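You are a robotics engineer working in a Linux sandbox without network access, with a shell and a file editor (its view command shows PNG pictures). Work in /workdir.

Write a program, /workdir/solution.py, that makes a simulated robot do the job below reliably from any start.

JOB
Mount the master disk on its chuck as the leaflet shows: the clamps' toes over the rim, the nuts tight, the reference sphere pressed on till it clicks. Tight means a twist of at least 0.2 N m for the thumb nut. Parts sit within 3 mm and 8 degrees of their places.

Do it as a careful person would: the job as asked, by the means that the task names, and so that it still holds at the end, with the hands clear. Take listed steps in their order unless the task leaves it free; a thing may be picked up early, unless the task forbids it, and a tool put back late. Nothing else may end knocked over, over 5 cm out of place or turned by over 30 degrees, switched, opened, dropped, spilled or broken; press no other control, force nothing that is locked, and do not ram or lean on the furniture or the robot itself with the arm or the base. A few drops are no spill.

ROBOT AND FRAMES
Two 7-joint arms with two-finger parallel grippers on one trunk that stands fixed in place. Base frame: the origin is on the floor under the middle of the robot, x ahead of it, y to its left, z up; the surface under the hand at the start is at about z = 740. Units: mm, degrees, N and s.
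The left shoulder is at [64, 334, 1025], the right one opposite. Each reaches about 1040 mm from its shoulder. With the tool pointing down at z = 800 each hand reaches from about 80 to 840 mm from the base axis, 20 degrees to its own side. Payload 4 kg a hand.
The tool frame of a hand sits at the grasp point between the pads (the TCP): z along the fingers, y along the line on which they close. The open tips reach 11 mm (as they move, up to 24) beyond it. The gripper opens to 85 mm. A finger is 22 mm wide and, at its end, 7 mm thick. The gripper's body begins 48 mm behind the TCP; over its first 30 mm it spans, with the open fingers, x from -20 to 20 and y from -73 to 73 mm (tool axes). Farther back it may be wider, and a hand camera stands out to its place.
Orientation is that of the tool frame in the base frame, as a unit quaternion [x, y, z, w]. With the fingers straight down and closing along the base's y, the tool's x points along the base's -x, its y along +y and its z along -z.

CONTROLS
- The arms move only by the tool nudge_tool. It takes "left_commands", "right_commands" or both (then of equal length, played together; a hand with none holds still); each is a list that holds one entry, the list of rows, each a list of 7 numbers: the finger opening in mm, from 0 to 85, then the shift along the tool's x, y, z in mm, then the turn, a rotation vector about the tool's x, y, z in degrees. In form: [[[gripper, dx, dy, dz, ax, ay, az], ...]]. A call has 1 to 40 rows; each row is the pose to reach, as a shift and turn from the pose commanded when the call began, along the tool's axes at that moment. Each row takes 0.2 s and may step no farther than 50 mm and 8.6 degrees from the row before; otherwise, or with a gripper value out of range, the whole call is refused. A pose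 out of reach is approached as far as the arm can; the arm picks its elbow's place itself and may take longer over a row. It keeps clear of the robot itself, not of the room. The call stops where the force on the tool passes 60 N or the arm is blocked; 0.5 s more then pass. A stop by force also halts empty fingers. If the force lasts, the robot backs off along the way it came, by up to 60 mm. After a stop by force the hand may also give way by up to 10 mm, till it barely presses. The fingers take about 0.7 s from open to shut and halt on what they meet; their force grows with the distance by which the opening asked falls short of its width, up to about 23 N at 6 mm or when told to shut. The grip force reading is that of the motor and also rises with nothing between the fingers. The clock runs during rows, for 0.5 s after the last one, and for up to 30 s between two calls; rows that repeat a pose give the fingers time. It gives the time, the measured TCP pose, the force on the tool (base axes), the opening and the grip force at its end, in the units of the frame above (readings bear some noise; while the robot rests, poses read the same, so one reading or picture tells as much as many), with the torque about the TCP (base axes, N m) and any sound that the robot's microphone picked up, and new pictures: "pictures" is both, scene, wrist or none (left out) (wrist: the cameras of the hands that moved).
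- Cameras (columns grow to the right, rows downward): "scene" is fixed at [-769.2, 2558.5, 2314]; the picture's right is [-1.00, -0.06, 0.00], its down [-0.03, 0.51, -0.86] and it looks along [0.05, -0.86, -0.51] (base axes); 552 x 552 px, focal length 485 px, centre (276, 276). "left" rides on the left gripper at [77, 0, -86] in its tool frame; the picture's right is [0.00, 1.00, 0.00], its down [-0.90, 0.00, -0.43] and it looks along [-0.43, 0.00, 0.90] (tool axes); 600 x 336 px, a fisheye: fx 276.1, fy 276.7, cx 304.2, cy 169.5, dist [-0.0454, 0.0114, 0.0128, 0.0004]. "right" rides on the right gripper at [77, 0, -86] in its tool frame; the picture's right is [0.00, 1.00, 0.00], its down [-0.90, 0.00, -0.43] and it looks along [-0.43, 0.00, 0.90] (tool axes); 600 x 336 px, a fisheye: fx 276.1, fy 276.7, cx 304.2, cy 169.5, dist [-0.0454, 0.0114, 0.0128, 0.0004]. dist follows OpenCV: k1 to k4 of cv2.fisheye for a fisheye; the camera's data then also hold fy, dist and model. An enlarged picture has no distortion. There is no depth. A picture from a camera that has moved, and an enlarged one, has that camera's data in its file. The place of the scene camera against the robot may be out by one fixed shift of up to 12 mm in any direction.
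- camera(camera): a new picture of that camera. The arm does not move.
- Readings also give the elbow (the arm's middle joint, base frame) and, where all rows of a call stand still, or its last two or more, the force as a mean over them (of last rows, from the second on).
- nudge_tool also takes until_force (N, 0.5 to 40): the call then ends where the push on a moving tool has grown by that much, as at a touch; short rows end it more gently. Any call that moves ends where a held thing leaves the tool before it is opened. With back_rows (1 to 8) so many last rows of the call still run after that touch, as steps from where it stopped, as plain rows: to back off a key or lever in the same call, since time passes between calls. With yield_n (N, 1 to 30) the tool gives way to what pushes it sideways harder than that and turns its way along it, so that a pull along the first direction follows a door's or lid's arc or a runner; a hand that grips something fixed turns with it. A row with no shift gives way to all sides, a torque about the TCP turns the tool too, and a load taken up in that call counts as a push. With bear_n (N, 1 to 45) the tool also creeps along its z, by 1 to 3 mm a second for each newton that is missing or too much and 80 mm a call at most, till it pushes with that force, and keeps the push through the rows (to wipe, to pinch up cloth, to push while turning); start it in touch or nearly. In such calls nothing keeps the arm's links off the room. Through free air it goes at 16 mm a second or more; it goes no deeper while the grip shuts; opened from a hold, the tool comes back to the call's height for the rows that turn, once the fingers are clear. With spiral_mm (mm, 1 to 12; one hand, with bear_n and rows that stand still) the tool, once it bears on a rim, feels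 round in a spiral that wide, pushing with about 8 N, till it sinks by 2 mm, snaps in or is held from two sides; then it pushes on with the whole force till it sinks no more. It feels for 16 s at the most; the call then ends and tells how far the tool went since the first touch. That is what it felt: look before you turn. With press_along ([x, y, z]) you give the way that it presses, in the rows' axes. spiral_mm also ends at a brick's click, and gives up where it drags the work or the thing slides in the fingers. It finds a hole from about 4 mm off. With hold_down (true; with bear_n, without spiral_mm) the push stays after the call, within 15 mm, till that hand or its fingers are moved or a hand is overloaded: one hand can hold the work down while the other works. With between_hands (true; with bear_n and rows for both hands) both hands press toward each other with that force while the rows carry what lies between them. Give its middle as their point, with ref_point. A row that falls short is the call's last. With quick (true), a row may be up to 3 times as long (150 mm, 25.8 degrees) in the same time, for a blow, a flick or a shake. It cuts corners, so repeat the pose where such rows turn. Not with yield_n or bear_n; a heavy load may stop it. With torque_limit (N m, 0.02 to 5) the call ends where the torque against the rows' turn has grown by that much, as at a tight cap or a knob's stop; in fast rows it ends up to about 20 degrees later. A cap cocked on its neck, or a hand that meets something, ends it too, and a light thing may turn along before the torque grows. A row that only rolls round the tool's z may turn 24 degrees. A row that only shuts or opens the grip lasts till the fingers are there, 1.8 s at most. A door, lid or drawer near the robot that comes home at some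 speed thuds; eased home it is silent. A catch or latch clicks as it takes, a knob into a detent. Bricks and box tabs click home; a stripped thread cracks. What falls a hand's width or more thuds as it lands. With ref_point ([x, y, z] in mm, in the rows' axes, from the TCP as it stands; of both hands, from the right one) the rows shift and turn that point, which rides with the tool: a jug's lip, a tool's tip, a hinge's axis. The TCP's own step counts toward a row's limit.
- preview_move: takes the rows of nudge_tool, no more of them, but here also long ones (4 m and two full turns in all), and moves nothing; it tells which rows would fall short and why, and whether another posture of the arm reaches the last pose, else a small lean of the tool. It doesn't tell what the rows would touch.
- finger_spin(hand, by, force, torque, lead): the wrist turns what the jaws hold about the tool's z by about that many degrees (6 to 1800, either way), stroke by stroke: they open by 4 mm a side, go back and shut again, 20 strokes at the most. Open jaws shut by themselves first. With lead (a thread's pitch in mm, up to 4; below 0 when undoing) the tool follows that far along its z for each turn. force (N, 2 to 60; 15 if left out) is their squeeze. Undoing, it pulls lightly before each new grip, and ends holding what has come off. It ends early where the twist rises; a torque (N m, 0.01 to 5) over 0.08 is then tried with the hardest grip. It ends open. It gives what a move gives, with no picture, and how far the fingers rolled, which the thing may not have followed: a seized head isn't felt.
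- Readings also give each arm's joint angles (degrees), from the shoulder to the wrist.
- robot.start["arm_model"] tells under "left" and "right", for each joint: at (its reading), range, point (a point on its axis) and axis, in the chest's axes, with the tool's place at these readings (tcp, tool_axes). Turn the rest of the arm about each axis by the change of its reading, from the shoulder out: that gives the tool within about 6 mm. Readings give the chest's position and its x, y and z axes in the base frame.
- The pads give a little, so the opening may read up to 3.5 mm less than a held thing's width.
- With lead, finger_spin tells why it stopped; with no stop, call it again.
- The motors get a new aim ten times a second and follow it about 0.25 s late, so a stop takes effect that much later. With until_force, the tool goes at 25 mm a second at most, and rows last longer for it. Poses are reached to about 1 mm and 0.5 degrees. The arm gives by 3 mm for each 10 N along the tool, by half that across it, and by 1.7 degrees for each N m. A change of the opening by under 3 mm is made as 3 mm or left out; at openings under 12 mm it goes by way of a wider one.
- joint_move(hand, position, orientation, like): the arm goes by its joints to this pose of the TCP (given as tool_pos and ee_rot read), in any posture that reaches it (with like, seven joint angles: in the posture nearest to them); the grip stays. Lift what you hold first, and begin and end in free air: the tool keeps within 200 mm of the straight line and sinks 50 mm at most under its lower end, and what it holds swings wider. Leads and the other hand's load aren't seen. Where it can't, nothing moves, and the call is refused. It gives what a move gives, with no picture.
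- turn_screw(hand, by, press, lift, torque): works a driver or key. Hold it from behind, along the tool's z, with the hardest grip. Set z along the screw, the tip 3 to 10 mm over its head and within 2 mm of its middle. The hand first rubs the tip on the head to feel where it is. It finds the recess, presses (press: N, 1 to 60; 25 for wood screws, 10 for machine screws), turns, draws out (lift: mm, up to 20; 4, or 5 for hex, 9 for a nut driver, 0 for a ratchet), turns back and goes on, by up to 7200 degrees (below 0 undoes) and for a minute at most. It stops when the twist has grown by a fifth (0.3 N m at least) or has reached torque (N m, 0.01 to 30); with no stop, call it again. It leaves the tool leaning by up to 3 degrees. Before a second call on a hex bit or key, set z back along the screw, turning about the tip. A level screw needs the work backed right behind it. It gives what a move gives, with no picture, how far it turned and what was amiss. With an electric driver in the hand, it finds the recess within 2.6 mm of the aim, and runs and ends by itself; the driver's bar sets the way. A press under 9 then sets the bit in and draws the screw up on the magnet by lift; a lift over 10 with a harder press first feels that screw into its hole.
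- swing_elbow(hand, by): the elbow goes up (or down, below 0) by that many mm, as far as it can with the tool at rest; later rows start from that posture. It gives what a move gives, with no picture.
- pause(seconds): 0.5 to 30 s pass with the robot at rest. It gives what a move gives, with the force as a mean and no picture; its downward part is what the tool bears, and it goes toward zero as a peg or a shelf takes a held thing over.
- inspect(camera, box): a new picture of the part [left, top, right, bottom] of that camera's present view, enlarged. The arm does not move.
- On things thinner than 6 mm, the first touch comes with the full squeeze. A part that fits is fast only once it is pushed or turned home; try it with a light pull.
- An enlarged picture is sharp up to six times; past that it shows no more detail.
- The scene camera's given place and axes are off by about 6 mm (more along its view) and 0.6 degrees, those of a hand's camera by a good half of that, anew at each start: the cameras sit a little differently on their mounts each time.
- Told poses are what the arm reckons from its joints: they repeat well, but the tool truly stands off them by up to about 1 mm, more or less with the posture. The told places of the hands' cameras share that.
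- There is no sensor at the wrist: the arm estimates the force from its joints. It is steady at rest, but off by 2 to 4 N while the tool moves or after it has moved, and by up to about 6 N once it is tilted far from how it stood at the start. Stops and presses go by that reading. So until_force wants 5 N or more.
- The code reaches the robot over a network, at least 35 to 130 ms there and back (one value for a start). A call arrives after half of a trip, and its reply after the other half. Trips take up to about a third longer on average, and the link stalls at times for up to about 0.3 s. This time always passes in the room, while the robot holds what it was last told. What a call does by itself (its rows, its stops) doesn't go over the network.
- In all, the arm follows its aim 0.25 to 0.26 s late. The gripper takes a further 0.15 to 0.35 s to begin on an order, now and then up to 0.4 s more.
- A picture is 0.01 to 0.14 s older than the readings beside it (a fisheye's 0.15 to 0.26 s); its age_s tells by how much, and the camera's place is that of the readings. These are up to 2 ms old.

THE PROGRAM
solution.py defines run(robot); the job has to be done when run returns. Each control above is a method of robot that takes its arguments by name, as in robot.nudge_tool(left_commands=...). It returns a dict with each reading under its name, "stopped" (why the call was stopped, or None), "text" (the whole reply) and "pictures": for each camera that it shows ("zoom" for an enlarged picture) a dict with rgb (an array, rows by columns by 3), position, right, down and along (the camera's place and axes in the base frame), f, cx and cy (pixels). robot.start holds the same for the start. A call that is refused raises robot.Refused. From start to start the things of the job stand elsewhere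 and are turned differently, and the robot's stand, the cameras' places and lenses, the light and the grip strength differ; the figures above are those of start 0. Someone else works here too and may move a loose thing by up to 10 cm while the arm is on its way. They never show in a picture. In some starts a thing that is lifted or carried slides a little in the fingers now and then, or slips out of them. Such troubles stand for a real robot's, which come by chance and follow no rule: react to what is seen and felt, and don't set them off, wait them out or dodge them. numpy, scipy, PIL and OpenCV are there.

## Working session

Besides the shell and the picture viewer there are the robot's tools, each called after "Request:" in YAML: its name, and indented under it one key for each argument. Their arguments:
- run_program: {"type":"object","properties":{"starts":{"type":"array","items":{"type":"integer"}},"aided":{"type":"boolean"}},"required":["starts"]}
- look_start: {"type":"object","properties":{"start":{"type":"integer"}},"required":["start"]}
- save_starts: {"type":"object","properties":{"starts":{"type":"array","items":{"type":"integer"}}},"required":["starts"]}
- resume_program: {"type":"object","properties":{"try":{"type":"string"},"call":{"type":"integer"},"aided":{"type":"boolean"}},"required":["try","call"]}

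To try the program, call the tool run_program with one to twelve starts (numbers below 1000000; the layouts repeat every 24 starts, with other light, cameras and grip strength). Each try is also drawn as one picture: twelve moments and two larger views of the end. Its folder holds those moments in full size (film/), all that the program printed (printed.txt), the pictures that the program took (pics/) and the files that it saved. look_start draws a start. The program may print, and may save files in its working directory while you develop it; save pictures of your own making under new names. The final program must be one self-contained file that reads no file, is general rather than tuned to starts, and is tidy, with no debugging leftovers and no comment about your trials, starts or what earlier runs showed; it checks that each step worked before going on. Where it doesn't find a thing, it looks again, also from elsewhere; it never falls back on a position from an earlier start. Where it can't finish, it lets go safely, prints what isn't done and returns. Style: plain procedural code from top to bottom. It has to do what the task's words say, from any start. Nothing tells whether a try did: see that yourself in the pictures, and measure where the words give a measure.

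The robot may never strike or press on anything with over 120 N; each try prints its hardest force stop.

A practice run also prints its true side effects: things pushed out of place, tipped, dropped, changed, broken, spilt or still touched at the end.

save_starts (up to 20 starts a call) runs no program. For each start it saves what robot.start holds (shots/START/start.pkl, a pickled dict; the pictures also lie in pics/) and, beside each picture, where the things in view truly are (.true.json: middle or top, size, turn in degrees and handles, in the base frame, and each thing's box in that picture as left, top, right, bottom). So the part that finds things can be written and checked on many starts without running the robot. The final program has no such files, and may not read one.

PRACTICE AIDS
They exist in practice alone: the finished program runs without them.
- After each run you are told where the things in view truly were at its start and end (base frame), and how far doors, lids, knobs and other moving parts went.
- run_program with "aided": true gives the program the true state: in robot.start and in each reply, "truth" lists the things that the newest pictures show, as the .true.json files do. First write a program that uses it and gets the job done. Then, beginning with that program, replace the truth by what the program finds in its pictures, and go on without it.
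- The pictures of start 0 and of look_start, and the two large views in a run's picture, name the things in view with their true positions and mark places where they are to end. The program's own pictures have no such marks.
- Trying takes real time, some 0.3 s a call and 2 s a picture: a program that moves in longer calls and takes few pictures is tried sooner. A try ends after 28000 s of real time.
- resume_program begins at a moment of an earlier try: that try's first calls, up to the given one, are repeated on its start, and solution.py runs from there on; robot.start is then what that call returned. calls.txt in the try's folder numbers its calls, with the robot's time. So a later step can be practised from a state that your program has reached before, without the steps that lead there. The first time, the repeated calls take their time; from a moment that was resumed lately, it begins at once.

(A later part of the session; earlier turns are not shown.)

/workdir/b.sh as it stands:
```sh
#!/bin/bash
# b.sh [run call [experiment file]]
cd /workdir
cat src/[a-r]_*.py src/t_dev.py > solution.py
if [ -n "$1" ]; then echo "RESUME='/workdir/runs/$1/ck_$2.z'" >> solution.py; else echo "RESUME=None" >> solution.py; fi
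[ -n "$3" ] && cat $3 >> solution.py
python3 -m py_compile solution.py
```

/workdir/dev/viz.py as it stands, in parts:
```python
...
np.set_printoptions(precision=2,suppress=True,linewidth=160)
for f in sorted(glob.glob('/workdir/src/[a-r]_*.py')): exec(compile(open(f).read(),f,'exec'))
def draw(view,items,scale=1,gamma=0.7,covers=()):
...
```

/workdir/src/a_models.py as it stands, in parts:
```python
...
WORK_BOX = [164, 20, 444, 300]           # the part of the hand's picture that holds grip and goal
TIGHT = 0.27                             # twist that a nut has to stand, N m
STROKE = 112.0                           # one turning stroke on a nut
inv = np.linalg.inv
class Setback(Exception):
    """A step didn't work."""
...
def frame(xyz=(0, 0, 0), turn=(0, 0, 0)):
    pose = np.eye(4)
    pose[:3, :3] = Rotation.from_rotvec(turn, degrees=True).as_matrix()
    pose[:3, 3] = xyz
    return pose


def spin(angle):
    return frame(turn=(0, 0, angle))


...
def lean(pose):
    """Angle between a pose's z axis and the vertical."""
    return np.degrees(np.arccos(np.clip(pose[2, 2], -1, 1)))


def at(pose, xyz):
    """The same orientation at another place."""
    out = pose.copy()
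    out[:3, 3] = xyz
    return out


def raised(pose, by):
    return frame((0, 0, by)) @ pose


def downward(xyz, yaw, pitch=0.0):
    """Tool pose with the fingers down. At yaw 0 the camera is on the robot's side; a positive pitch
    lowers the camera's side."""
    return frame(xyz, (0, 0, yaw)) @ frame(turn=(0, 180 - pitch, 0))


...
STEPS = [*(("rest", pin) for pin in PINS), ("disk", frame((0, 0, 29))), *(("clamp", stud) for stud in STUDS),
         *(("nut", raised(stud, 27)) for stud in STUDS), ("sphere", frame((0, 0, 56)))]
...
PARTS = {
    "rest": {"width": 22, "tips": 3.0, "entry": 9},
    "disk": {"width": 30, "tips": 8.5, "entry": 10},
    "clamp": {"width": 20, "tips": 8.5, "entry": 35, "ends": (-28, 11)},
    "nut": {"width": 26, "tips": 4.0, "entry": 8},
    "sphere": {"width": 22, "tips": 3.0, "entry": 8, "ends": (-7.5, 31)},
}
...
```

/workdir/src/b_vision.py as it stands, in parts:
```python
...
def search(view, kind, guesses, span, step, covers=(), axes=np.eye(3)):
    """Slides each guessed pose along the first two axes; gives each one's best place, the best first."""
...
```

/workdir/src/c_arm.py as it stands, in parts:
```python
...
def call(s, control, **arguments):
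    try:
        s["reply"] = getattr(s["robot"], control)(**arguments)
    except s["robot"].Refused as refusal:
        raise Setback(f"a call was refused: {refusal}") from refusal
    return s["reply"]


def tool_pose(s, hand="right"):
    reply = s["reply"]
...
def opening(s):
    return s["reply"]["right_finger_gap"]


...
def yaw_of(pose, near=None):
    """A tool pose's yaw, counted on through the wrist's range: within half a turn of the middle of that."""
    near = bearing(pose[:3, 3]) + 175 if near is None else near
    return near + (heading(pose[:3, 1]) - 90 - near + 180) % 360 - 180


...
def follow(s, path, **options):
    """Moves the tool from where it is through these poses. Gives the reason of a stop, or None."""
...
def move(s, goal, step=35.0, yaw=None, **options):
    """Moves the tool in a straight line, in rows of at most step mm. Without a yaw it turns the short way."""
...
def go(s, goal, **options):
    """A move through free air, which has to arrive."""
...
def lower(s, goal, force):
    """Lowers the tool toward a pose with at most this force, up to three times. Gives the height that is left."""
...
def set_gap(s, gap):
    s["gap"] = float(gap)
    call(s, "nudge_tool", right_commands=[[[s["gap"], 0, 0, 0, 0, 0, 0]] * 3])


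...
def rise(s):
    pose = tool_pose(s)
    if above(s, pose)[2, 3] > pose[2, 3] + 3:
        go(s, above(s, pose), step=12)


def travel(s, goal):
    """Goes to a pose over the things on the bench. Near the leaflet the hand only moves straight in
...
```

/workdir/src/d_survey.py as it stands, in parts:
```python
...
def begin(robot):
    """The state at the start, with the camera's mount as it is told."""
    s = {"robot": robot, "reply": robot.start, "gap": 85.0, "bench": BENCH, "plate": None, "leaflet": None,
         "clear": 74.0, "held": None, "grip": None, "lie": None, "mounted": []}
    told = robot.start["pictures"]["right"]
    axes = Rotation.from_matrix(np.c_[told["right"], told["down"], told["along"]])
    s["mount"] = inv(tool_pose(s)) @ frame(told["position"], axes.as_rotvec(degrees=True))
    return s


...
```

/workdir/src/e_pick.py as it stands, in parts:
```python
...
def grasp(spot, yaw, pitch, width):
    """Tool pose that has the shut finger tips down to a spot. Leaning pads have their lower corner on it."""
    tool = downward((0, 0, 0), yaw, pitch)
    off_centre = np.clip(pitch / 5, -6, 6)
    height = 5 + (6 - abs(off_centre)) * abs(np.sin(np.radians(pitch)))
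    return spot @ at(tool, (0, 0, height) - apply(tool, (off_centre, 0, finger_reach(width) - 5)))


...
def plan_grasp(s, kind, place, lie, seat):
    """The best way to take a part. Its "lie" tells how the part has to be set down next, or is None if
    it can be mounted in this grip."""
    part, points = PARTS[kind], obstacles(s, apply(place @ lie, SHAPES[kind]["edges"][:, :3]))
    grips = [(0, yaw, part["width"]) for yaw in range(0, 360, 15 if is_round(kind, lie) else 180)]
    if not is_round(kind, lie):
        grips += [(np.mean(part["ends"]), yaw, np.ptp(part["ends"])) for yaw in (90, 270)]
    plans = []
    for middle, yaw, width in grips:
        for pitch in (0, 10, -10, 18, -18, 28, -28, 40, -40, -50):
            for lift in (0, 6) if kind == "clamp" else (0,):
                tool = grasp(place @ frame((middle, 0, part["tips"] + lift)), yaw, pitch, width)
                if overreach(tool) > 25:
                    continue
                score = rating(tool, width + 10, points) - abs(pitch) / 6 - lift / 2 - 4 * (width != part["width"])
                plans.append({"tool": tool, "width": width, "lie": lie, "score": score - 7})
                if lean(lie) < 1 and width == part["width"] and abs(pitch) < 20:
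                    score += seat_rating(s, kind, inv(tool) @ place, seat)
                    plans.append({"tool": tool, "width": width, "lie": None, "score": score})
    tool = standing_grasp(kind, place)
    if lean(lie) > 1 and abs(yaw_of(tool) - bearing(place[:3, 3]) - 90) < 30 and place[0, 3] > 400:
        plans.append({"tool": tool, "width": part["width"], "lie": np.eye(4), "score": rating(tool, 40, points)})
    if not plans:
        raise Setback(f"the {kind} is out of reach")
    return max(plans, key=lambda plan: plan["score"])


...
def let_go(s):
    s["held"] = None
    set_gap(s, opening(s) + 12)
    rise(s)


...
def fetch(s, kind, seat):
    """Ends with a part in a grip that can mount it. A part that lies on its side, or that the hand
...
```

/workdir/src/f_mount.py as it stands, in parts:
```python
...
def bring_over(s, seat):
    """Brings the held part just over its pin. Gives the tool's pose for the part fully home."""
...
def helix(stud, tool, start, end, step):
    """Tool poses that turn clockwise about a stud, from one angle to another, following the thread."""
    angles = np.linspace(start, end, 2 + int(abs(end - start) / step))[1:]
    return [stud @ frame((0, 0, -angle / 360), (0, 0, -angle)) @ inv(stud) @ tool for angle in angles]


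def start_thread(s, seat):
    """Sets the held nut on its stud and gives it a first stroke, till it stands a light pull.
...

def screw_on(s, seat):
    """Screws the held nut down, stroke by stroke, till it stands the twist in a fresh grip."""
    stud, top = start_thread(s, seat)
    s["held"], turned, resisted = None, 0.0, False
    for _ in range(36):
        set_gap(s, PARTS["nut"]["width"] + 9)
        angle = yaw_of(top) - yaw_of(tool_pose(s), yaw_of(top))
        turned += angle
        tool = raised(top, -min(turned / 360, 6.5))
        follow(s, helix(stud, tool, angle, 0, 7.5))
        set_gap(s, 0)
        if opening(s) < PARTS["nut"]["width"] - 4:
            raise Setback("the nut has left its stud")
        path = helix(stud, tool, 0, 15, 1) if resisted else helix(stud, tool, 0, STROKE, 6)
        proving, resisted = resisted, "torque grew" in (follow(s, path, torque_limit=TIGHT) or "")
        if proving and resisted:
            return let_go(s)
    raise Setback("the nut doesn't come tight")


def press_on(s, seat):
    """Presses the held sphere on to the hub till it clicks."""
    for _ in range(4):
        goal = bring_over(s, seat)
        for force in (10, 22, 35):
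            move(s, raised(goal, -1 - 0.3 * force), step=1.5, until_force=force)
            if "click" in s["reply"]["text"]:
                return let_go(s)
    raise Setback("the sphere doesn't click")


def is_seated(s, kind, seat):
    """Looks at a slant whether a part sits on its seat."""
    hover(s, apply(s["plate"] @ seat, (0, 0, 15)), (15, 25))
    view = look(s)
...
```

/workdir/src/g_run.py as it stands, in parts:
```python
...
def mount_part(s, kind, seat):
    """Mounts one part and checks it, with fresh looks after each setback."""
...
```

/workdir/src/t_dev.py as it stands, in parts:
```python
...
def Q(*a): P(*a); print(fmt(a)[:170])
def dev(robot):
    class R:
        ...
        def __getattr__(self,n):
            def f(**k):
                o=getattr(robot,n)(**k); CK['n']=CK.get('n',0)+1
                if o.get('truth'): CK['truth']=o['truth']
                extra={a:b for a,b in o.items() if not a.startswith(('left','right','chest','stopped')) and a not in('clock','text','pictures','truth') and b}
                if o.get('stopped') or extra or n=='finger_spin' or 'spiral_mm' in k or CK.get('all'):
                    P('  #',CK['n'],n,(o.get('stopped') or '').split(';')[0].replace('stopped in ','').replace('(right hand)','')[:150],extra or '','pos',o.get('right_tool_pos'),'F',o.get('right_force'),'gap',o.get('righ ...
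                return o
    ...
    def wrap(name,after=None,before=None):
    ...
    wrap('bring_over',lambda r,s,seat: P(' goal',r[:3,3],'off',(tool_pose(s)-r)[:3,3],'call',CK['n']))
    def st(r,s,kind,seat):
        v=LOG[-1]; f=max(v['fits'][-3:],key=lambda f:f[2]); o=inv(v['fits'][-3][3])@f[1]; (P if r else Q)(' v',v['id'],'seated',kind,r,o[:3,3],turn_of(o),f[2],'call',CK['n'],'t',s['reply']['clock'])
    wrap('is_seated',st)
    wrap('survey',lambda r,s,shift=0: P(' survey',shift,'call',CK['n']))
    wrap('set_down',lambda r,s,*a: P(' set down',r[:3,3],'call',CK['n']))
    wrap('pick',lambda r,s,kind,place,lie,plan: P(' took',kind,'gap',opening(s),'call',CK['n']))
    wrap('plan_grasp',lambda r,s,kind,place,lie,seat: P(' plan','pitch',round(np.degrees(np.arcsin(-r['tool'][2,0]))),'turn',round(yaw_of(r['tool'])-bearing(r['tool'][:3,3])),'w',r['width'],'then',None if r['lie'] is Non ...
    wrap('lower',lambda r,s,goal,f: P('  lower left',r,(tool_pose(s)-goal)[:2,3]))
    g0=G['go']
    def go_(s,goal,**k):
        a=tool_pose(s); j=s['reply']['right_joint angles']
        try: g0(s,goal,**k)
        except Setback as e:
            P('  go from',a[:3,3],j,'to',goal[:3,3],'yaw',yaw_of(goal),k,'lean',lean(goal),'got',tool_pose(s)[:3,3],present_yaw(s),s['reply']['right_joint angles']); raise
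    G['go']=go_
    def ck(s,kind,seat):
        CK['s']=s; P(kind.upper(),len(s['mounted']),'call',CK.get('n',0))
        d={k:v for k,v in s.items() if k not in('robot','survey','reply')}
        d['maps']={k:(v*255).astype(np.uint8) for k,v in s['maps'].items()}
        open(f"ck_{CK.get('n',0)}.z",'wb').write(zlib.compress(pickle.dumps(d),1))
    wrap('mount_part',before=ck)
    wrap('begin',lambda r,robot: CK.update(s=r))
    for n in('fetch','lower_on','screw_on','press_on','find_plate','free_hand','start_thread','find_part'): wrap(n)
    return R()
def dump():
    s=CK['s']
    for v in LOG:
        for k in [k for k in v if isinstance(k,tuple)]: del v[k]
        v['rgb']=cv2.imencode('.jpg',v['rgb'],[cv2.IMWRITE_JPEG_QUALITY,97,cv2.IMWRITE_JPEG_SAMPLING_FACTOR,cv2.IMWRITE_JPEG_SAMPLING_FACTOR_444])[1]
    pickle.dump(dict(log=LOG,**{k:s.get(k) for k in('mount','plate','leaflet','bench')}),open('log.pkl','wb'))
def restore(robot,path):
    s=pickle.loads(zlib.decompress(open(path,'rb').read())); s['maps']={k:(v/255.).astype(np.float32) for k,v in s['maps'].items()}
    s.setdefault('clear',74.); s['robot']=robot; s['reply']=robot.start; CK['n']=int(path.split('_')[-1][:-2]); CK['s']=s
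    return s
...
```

```bash
cd /workdir; cat runs/021_start4/log.txt | sed 's/the force on the tool changed by as much as was asked/FORCE/' | cut -c1-200 | head -120
```

```text
NUT 9 call 302
 v 0 loose nut [548.1, -614.59, 739.9] ([0.0, -0.0, -0.0], 0) 0.96
 plan pitch 0 turn 45 w 26 then None score -0.76
 v 1 loose nut [548.02, -614.74, 739.9] ([-0.0, -0.0, 0.0], 0) 0.95
  lower left -2.95 [0.68, -0.36]
 took nut gap 25.6 call 314
 v 2 grip [0.55, 0.02, 27.4] was [0.68, 0.0, 27.4] tilt [0.12, 0.1] 0.95 gap 25.6
 v 2 plate [-0.21, 0.08, -0.08] 0.94
 goal [642.6, -487.1, 809.25] off [0.4, -0.4, 11.15] call 322
  # 323 nudge_tool row 6 : FORCE  pos [642.8, -486.9, 816.3] F [0.2, 0.8, 0.9] gap 25.2
  lower left 1.05 [0.2, 0.2]
  # 325 nudge_tool row 6 : FORCE  pos [642.8, -486.8, 815.9] F [1.1, 0.3, 0.0] gap 25.2
  # 333 nudge_tool row 19 : the torque grew by the amount asked  pos [643.1, -486.6, 814.5] F [-0.4, -1.7, -0.1] gap 26.0
  # 369 nudge_tool row 3 : the torque grew by the amount asked  pos [642.8, -486.8, 812.8] F [-0.1, 1.2, 0.2] gap 25.6
  # 413 nudge_tool row 3 : the torque grew by the amount asked  pos [642.9, -487.0, 810.1] F [-0.4, 0.5, -1.2] gap 25.2
  # 417 nudge_tool row 16 : the torque grew by the amount asked  pos [642.0, -487.6, 810.4] F [1.1, 0.5, -0.3] gap 25.2
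 v 3 plate [-0.0, 0.09, -0.04] 0.8
 v 3 seated nut True [0.08, 0.06, -0.05] [-0.13, 0.12, -0.0] 0.76 call 423 t 1120.2
SPHERE 10 call 423
 v 4 loose sphere [412.73, -499.22, 739.87] ([-0.0, 0.0, 121.0], 100) 0.8
 plan pitch 0 turn 147 w 22 then 100 score -7.39
 v 5 loose sphere [413.66, -499.19, 739.86] ([-0.0, 0.0, 122.0], 100) 0.94
  lower left -3.47 [-0.35, -0.01]
 took sphere gap 21.6 call 436
  # 439 nudge_tool row 10 : FORCE  pos [500.2, -560.0, 766.0] F [0.2, -0.5, 1.5] gap 21.6
  lower left -0.16 [0.36, 0.25]
 set down [500.0, -560.0, 739.92] call 441
 v 6 loose sphere [498.16, -558.68, 739.87] ([0.0, 0.0, -131.0], 100) 0.77
 plan pitch 45 turn 78 w 22 then 0 score -0.11
 v 7 loose sphere [497.78, -558.39, 739.78] ([0.0, 0.0, -130.0], 100) 0.97
  lower left -2.53 [0.36, -0.49]
 took sphere gap 21.2 call 454
  # 457 nudge_tool row 10 : FORCE  pos [503.1, -543.9, 762.7] F [2.8, -1.4, -0.4] gap 21.2
  lower left 0.37 [-0.4, -0.34]
 set down [500.0, -560.0, 739.92] call 459
 v 8 loose sphere [499.12, -561.43, 739.87] ([0.0, -0.0, 0.0], 0) 0.92
 plan pitch 0 turn 57 w 22 then None score -0.03
 v 9 loose sphere [499.22, -561.47, 739.87] ([0.0, -0.0, -0.0], 0) 0.95
  lower left -3.28 [0.4, -0.12]
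 took sphere gap 22.0 call 471
 v 10 grip [0.28, -0.04, 26.15] was [0.15, -0.0, 26.13] tilt [0.51, -0.24] 0.77 gap 22.0
 v 10 plate [-0.34, -0.03, -0.12] 0.92
 goal [674.04, -411.49, 821.94] off [-0.04, -0.31, 10.96] call 478
  # 479 nudge_tool row 10 : FORCE  pos [674.4, -411.2, 824.2] F [0.2, 0.1, 1.5] gap 22.0
  # 481 nudge_tool  {'heard': 'snap'} pos [675.1, -411.7, 820.8] F [-5.0, -0.2, 28.7] gap 22.0
  # 482 nudge_tool  {'heard': 'pop'} pos [673.8, -411.1, 854.2] F [0.3, -0.1, -0.6] gap 22.0
 v 11 grip [-0.81, 0.05, 26.13] was [0.28, -0.04, 26.15] tilt [0.33, 0.07] 0.9 gap 22.0
 v 11 plate [-0.54, -0.33, -0.21] 0.93
 goal [673.16, -412.74, 821.84] off [0.24, -0.16, 10.66] call 488
  # 490 nudge_tool  {'heard': 'snap'} pos [673.9, -412.1, 820.8] F [-3.2, 2.5, 16.2] gap 22.0
  # 492 nudge_tool  {'heard': 'pop'} pos [672.8, -413.7, 853.5] F [-0.5, -0.3, -1.7] gap 22.0
 v 12 grip [-0.85, 0.02, 26.11] was [-0.81, 0.05, 26.13] tilt [0.27, 0.11] 0.9 gap 22.0
 v 12 plate [-0.23, -0.07, -0.19] 0.92
 goal [673.4, -412.55, 821.84] off [-0.3, 0.25, 10.76] call 499
  # 502 nudge_tool  {'heard': 'snap'} pos [674.5, -412.8, 820.5] F [-6.0, 0.8, 32.1] gap 22.0
  # 503 nudge_tool  {'heard': 'pop'} pos [672.9, -412.1, 852.7] F [0.5, 0.8, -1.5] gap 22.0
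 v 13 grip [-0.82, 0.01, 26.09] was [-0.85, 0.02, 26.11] tilt [0.28, 0.17] 0.93 gap 22.0
 v 13 plate [-0.32, -0.01, -0.08] 0.92
 goal [673.33, -412.49, 821.93] off [0.57, 0.29, 11.47] call 511
  # 513 nudge_tool  {'heard': 'snap'} pos [673.7, -412.4, 820.8] F [-2.8, 1.4, 17.5] gap 22.0
  ! 514 press_on the sphere doesn't click
  # 515 nudge_tool  {'heard': 'pop'} pos [672.7, -412.8, 852.3] F [-0.5, 0.8, -0.2] gap 22.0
  lower left -2.12 [0.48, 0.42]
 set down [500.0, -560.0, 739.92] call 521
 survey 0 call 541
 survey 40 call 561
 v 26 loose sphere [499.52, -559.87, 739.87] ([0.0, -0.0, 0.0], 0) 0.93
 plan pitch 0 turn 57 w 22 then None score -0.03
 v 27 loose sphere [499.57, -559.96, 739.86] ([0.0, -0.0, -0.0], 0) 0.95
  lower left -2.87 [-0.15, 0.47]
 took sphere gap 22.0 call 572
 v 28 grip [-0.01, 0.02, 27.66] was [0.04, 0.0, 27.64] tilt [0.55, -0.07] 0.82 gap 22.0
 v 28 plate [-0.35, -0.25, -0.09] 0.92
 goal [673.93, -411.97, 823.49] off [-0.23, -0.13, 11.31] call 577
  # 578 nudge_tool row 11 : FORCE  pos [674.3, -412.2, 825.7] F [-0.7, 0.6, 1.6] gap 22.0
  # 580 nudge_tool  {'heard': 'snap'} pos [675.1, -412.2, 820.8] F [-5.2, 1.6, 27.0] gap 21.6
  # 581 nudge_tool  {'heard': 'pop'} pos [673.9, -411.1, 857.7] F [0.8, 0.6, -1.3] gap 21.6
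 v 29 grip [-0.61, 0.01, 25.76] was [-0.01, 0.02, 27.66] tilt [0.9, 0.04] 0.92 gap 21.6
 v 29 plate [-0.25, 0.02, 0.13] 0.93
 goal [673.74, -412.09, 821.81] off [-0.34, -0.01, 11.29] call 587
  # 589 nudge_tool  {'heard': 'snap'} pos [674.8, -412.0, 820.7] F [-4.6, 2.3, 17.4] gap 21.6
  # 591 nudge_tool  {'heard': 'pop'} pos [673.6, -412.9, 852.4] F [-0.4, 0.5, -1.0] gap 21.6
 v 30 grip [-0.69, -0.01, 25.75] was [-0.61, 0.01, 25.76] tilt [0.79, 0.05] 0.9 gap 21.6
 v 30 plate [-0.36, -0.02, -0.14] 0.91
 goal [673.56, -412.21, 821.53] off [-0.36, 0.11, 10.87] call 598
  # 600 nudge_tool  {'heard': 'snap'} pos [674.8, -412.4, 820.7] F [-4.5, -0.6, 15.3] gap 21.6
  # 602 nudge_tool  {'heard': 'pop'} pos [672.6, -411.8, 852.5] F [1.0, 1.0, -2.0] gap 21.6
 v 31 grip [-0.69, -0.01, 25.73] was [-0.69, -0.01, 25.75] tilt [0.5, 0.04] 0.92 gap 21.6
 v 31 plate [-0.28, 0.03, 0.02] 0.94
 goal [673.51, -412.22, 821.68] off [0.09, 0.42, 10.32] call 608
  ! 611 press_on the sphere doesn't click
  lower left -1.86 [0.26, -0.07]
 set down [500.0, -560.0, 739.92] call 618
 survey 0 call 638
 survey 40 call 658
 v 44 loose sphere [499.27, -560.22, 739.86] ([0.0, -0.0, 0.0], 0) 0.94
 plan pitch 0 turn 57 w 22 then None score -0.03
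 v 45 loose sphere [499.32, -560.23, 739.86] ([0.0, -0.0, -0.0], 0) 0.95
  lower left -2.67 [-0.3, -0.36]
 took sphere gap 21.6 call 669
 v 46 grip [-0.49, 0.02, 26.86] was [-0.41, -0.0, 26.84] tilt [0.22, -0.02] 0.83 gap 21.6
 v 46 plate [-0.12, -0.25, -0.02] 0.9
 goal [673.7, -412.43, 822.76] off [0.1, 0.13, 10.34] call 674
  # 676 nudge_tool  {'heard': 'snap'} pos [674.6, -412.6, 823.1] F [-5.3, 1.5, 18.4] gap 21.2
  # 678 nudge_tool  {'heard': 'pop'} pos [672.5, -412.0, 853.1] F [-0.1, 1.3, -0.2] gap 21.2
 v 47 grip [-1.68, 0.04, 26.83] was [-0.49, 0.02, 26.86] tilt [-0.2, 0.08] 0.85 gap 21.2
 v 47 plate [-0.23, 0.1, 0.01] 0.92
 goal [672.64, -413.1, 822.76] off [-0.04, 0.1, 11.64] call 685
  # 688 nudge_tool  {'heard': 'snap'} pos [673.4, -412.9, 820.8] F [-6.0, 3.5, 29.5] gap 21.2
  # 689 nudge_tool  {'heard': 'pop'} pos [672.6, -412.9, 855.0] F [0.6, 1.8, -2.1] gap 21.2
 v 48 grip [-1.68, 0.04, 26.81] was [-1.68, 0.04, 26.83] tilt [-0.36, 0.15] 0.87 gap 21.2
 v 48 plate [-0.39, -0.4, -0.05] 0.91
 goal [672.45, -413.63, 822.67] off [0.05, 0.03, 11.33] call 696
  # 699 nudge_tool  {'heard': 'snap'} pos [673.1, -413.3, 820.6] F [-3.5, 1.5, 27.9] gap 21.2
  # 700 nudge_tool  {'heard': 'pop'} pos [671.2, -413.9, 855.7] F [-0.4, 1.6, -1.5] gap 21.2
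 v 49 grip [-1.7, 0.01, 26.79] was [-1.68, 0.04, 26.81] tilt [-0.74, 0.12] 0.93 gap 21.2
 v 49 plate [-0.07, -0.12, -0.09] 0.93
 goal [672.56, -413.48, 822.59] off [0.24, -0.22, 10.21] call 706
  # 709 nudge_tool  {'heard': 'snap'} pos [673.4, -413.6, 820.5] F [-6.0, 1.8, 27.5] gap 21.2
  ! 709 press_on the sphere doesn't click
```

```bash
cd /workdir; cat > dev/ed.py <<'E'
def sub(f,a,b):
    f='/workdir/src/'+f; t=open(f).read(); assert t.count(a)==1,(f,a,t.count(a)); open(f,'w').write(t.replace(a,b))
def func(f,name,new):
    import re
    f='/workdir/src/'+f; t=open(f).read(); i=t.index('def '+name+'(')
    m=re.search(r'\n\n\n(?=\S)|\n*\Z',t[i:]); open(f,'w').write(t[:i]+new.strip('\n')+t[i+m.start():])
A,B,C,D,P,F,G,T='a_models.py b_vision.py c_arm.py d_survey.py e_pick.py f_mount.py g_run.py t_dev.py'.split()
E
python3 - <<'E'
exec(open('/workdir/dev/ed.py').read())
sub(C,'''    return s["reply"]


def tool_pose''','''    s["heard"] += s["reply"].get("heard") or ""
    return s["reply"]


def tool_pose''')
sub(D,'"mounted": []}','"mounted": [], "heard": ""}')
sub(T,"s.setdefault('clear',74.);","s.setdefault('clear',74.); s.setdefault('heard','');")
func(F,'press_on','''
def press_on(s, seat):
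    """Presses the held sphere on to the hub till it clicks."""
    for _ in range(4):
        goal = bring_over(s, seat)
        s["heard"] = ""
        if lower(s, raised(goal, 3), 10) > 2:
            continue
        for force in (24, 36):
            move(s, raised(goal, -28), step=1.2, until_force=force)
            if "snap" in s["heard"] or "click" in s["heard"]:
                return let_go(s)
    raise Setback("the sphere doesn't click")
''')
func(F,'screw_on','''
def screw_on(s, seat):
    """Screws the held nut down stroke by stroke. Once it resists, it has to stand the twist in two
    more, slow strokes, each with a fresh grip."""
    stud, top = start_thread(s, seat)
    s["held"], turned, resisted = None, 0.0, 0
    for _ in range(40):
        set_gap(s, PARTS["nut"]["width"] + 9)
        angle = yaw_of(top) - yaw_of(tool_pose(s), yaw_of(top))
        turned += angle
        tool = raised(top, -min(turned / 360, 6.5))
        follow(s, helix(stud, tool, angle, 0, 7.5))
        set_gap(s, 0)
        if opening(s) < PARTS["nut"]["width"] - 4:
            raise Setback("the nut has left its stud")
        path = helix(stud, tool, 0, 19, 1) if resisted else helix(stud, tool, 0, STROKE, 6)
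        stopped = follow(s, path, torque_limit=TIGHT[0] if turned < 2700 else TIGHT[1])
        resisted = resisted + 1 if "torque grew" in (stopped or "") else 0
        if resisted == 3:
            return let_go(s)
    raise Setback("the nut doesn't come tight")
''')
sub(A,'TIGHT = 0.27                             # twist that a nut has to stand, N m','TIGHT = (0.3, 0.23)                      # twist for a nut in N m, and the least if the fingers slip first')
sub(A,'"sphere": {"width": 22, "tips": 3.0,','"sphere": {"width": 22, "tips": 5.5,')
sub(P,'''part["tips"] + lift)), yaw''','''tips + lift)), yaw''')
sub(P,'''    plans = []
''','''    plans, tips = [], part["tips"] if lean(lie) < 1 else 3.0
''')
E
cat > dev/x1.py <<'E'
def experiment(s):
    kind,seat=STEPS[9]
    Q('free air',[(lim,bool(follow(s,helix(tool_pose(s)@frame(turn=(180,0,0)),tool_pose(s),0,19,1),torque_limit=lim))) for lim in (0.03,0.06,0.1,0.15)])
    fetch(s,kind,seat); screw_on(s,seat)
    def yaw(): return [x['yaw'] for x in s['robot'].camera(camera='right')['truth'] if 'nut' in x['name'] and np.linalg.norm(np.subtract(x['centre'][:2],(s['plate']@seat)[:2,3]))<9]
    stud=s['plate']@seat
    tool=grasp(stud@frame((0,0,4)),0,0,26); tool=stud@spin(yaw_of(tool_pose(s))-yaw_of(tool))@inv(stud)@tool
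    go(s,at(tool_pose(s),(*tool_pose(s)[:2,3],tool[2,3])),step=5)
    Q('start',yaw())
    for lim in (0.2,0.25,0.3,0.35,0.4,0.45,0.5):
        set_gap(s,0); t=tool_pose(s); g=s['reply']['right_grip_force']
        r=follow(s,helix(at(stud,t[:3,3]),t,0,12,0.7),torque_limit=lim); Q(lim,(r or '')[:20],yaw(),g)
        set_gap(s,36); go(s,t)
    rise(s); s['mounted'].append((kind,seat))
    mount_part(s,*STEPS[10])
    set_gap(s,0)
    p=s['plate'][:3,3]
    travel(s,downward(p+(-125,0,30),20))
    r=move(s,downward(p+(-85,0,30),20),step=1,until_force=40); Q('push',bool(r),(tool_pose(s)[:3,3]-p),s['reply']['right_force'])
    move(s,downward(p+(-135,0,30),20))
    rise(s)
E
./b.sh 019_start4 302 dev/x1.py
```

```text
(no output)
```

Request:
resume_program:
  try: "019_start4"
  call: 302
  aided: true

```text
start 4: the program ran to its end; ended at 1329 s after 230 calls; force stops 0; side effects: none; picture: runs/022_start4/film.png
truly, at the start (base frame, mm): chuck plate middle [674.0, -412.0, 765.0], turned -82.0 degrees; disk rest middle [518.0, -185.0, 752.0], turned 46.0 degrees; disk rest middle [472.0, -257.0, 752.0], turned -103.0 degrees; disk rest middle [570.0, -238.0, 752.0], turned 94.0 degrees; master disk middle [715.0, -175.0, 765.0], turned 176.0 degrees; toe clamp middle [445.0, -366.0, 753.0], turned 157.0 degrees; toe clamp middle [526.0, -281.0, 753.0], turned -76.0 degrees; toe clamp middle [689.0, -603.0, 753.0], turned 144.0 degrees; thumb nut middle [549.0, -614.0, 747.0], turned -124.0 degrees; thumb nut middle [661.0, -676.0, 747.0], turned -75.0 degrees; thumb nut middle [409.0, -603.0, 747.0], turned -43.0 degrees; reference sphere middle [407.0, -488.0, 750.0], turned 121.0 degrees; slotted holder middle [550.0, -50.0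, 757.0], turned -90.0 degrees; gold flat middle [598.0, 35.0, 768.0], turned -90.0 degrees; blue lens middle [636.0, 35.0, 768.0], turned -90.0 degrees; slotted holder middle [620.0, -50.0, 757.0], turned -90.0 degrees
truly, at the end (base frame, mm): chuck plate middle [686.0, -412.0, 765.0], turned -82.0 degrees; disk rest middle [711.0, -351.0, 768.0], turned 25.0 degrees; disk rest middle [726.0, -464.0, 768.0], turned -134.0 degrees; disk rest middle [621.0, -421.0, 768.0], turned 75.0 degrees; master disk middle [685.0, -413.0, 787.0], turned 129.0 degrees; toe clamp middle [642.0, -354.0, 769.0], turned 128.0 degrees; toe clamp middle [758.0, -403.0, 769.0], turned 8.0 degrees; toe clamp middle [658.0, -480.0, 769.0], turned -112.0 degrees; thumb nut middle [656.0, -487.0, 790.0], turned 61.0 degrees; thumb nut middle [637.0, -348.0, 790.0], turned -71.0 degrees; thumb nut middle [766.0, -401.0, 790.0], turned -30.0 degrees; reference sphere middle [685.0, -413.0, 816.0], turned 78.0 degrees; disk pad middle [668.0, -175.0, 744.0], turned 97.0 degrees; leaflet middle [919.0, -400.0, 873.0], turned -90.0 degrees; slotted holder middle [550.0, -50.0, 757.0], turned -90.0 degrees; slotted holder middle [620.0, -50.0, 757.0], turned -90.0 degrees
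free air [(0.03, True), (0.06, True), (0.1, False), (0.15, True)]
start [66.0]
0.2 stopped in row 3 (ri [66.0] 30.7
0.25 stopped in row 3 (ri [66.0] 31.0
0.3 stopped in row 4 (ri [66.0] 31.1
0.35  [64.0] 30.8
0.4  [62.0] 31.2
0.45 stopped in row 4 (ri [62.0] 31.0
0.5 stopped in row 4 (ri [61.0] 31.0
push False [-98.57, -1.26, 26.48] [-24.9, 0.7, 2.5]
```

```bash
cd /workdir; cat > lg.sh <<'E'
#!/bin/bash
sed 's/the force on the tool changed by as much as was asked/FORCE/; s/the torque grew by the amount asked/TORQUE/; s/nudge_tool //' /workdir/runs/$1/log.txt | cut -c1-${W:-190}
E
chmod +x lg.sh; ./lg.sh 022_start4 | grep -v "loose\|plan\|lower left" | head -70
```

```text
  # 303 row 4 : TORQUE  pos [624.4, -347.3, 835.6] F [0.3, 0.2, -0.1] gap 36.4
  # 304 row 4 : TORQUE  pos [624.6, -347.3, 835.8] F [-0.2, 0.9, 0.1] gap 36.4
  # 306 row 7 : TORQUE  pos [624.5, -347.2, 836.2] F [0.8, 0.6, -1.2] gap 36.4
free air [(0.03, True), (0.06, True), (0.1, False), (0.15, True)]
 took nut gap 25.6 call 318
 v 2 grip [0.03, -0.05, 27.39] was [0.19, -0.0, 27.39] tilt [0.4, 0.19] 0.97 gap 25.6
 v 2 plate [-0.03, -0.16, 0.01] 0.91
 goal [643.0, -487.05, 809.34] off [0.6, -0.25, 11.06] call 326
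  # 327 row 6 : FORCE  pos [643.2, -486.8, 816.3] F [1.5, 0.4, -0.6] gap 25.2
  # 329 row 6 : FORCE  pos [643.1, -486.9, 816.0] F [0.0, 0.5, -0.1] gap 25.2
  # 405 row 8 : TORQUE  pos [642.8, -486.9, 810.6] F [0.4, 1.1, 0.6] gap 25.2
  # 413 row 5 : TORQUE  pos [643.3, -486.9, 810.4] F [-0.5, 0.9, 0.7] gap 25.2
  # 417 row 6 : TORQUE  pos [642.9, -487.1, 809.9] F [0.4, 1.0, 0.6] gap 26.0
  # 421 row 4 : TORQUE  pos [642.9, -486.9, 810.2] F [0.4, 0.4, -0.2] gap 26.0
start [66.0]
  # 427 row 3 : TORQUE  pos [643.0, -486.9, 809.1] F [2.0, -0.4, -0.3] gap 26.0
0.2 stopped in row 3 (ri [66.0] 30.7
  # 432 row 3 : TORQUE  pos [642.9, -486.9, 809.2] F [0.0, -0.1, -0.1] gap 26.0
0.25 stopped in row 3 (ri [66.0] 31.0
  # 437 row 4 : TORQUE  pos [642.9, -486.9, 809.1] F [-1.0, -0.6, 0.1] gap 26.0
0.3 stopped in row 4 (ri [66.0] 31.1
0.35  [64.0] 30.8
0.4  [62.0] 31.2
  # 452 row 4 : TORQUE  pos [643.0, -486.3, 809.1] F [0.5, 0.7, -0.7] gap 25.6
0.45 stopped in row 4 (ri [62.0] 31.0
  # 457 row 4 : TORQUE  pos [643.3, -486.2, 809.3] F [0.4, 1.7, -0.7] gap 25.6
0.5 stopped in row 4 (ri [61.0] 31.0
SPHERE 10 call 461
 took sphere gap 21.6 call 475
 set down [500.0, -560.0, 739.92] call 480
 took sphere gap 21.2 call 493
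  # 496 row 10 : FORCE  pos [503.3, -543.4, 763.8] F [1.9, -1.5, 1.3] gap 21.2
 set down [500.0, -560.0, 739.92] call 498
 took sphere gap 22.0 call 510
 v 9 grip [0.38, -0.1, 28.95] was [0.26, -0.0, 28.93] tilt [0.34, 0.29] 0.84 gap 22.0
 v 9 plate [-0.35, -0.06, -0.22] 0.93
 goal [674.21, -411.65, 824.64] off [0.49, 0.25, 11.36] call 517
  # 519 row 20 : FORCE {'heard': 'snap'} pos [675.2, -411.9, 820.7] F [0.9, -0.2, 3.5] gap 22.0
 v 10 plate [0.02, 0.05, -0.0] 0.87
 v 10 seated sphere True [0.19, -0.28, 0.52] [1.23, 0.7, -0.0] 0.77 call 524 t 1309.0
push False [-98.57, -1.26, 26.48] [-24.9, 0.7, 2.5]
```

```bash
cd /workdir; python3 - <<'E'
exec(open('/workdir/dev/ed.py').read())
func(F,'screw_on','''
def stroke(s, stud, tool, angle, step, limit):
    """Grips the nut afresh with the tool at this pose, and turns it by up to an angle in rows of step degrees.
    Gives the angle turned, and whether the nut resisted with the limit's twist."""
    def turned():
        return yaw_of(tool) - yaw_of(tool_pose(s), yaw_of(tool))

    set_gap(s, PARTS["nut"]["width"] + 9)
    follow(s, helix(stud, tool, turned(), 0, 7.5))
    set_gap(s, 0)
    if opening(s) < PARTS["nut"]["width"] - 4:
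        raise Setback("the nut has left its stud")
    stopped = follow(s, helix(stud, tool, 0, angle, step), torque_limit=limit)
    return turned(), "torque grew" in (stopped or "")


def screw_on(s, seat):
    """Screws the held nut down stroke by stroke. Once it resists, it has to stand the twist in two
    slow strokes as well; two firmer ones then add a margin."""
    stud, top = start_thread(s, seat)
    s["held"], total, in_a_row = None, STROKE, 0
    for _ in range(40):
        tool, limit = raised(top, -min(total / 360, 6.5)), TIGHT if total < 2700 else LEAST
        angle, resisted = stroke(s, stud, tool, *((19, 1) if in_a_row else (STROKE, 6)), limit)
        total, in_a_row = total + angle, in_a_row + 1 if resisted else 0
        if in_a_row == 3:
            for _ in range(2):
                stroke(s, stud, tool, 19, 1, FIRM)
            return let_go(s)
    raise Setback("the nut doesn't come tight")
''')
sub(A,'TIGHT = (0.3, 0.23)                      # twist for a nut in N m, and the least if the fingers slip first','TIGHT, FIRM, LEAST = 0.3, 0.45, 0.23     # a nut\'s twist in N m: to stand, at most, and if the fingers slip first')
sub(T,"    wrap('lower',","""    def sk(r,s,stud,tool,angle,step,limit):
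        CK['tot']=CK.get('tot',112)+r[0]; CK.setdefault('sk',[]).append(f"{CK['tot']:.0f}{'s' if step<2 else ''}{'!' if r[1] else ''}") if r[1] or step<2 else 0
    wrap('stroke',sk)
    wrap('screw_on',lambda r,s,seat: P(' strokes',*CK.pop('sk'),CK.pop('tot')))
    wrap('lower',""")
sub(T,"'lower_on','screw_on',","'lower_on',")
sub(T,"if o.get('stopped') or extra","if n=='nudge_tool' and o.get('right_grip_force',0)>CK.get('gf',0): CK['gf']=o['right_grip_force']\n                if (o.get('stopped') and 'torque grew' not in o['stopped']) or extra")
sub(T,"    s=CK['s']\n","    s=CK['s']; P('grip force',CK.get('gf'))\n")
E
./b.sh
```

```text
(no output)
```

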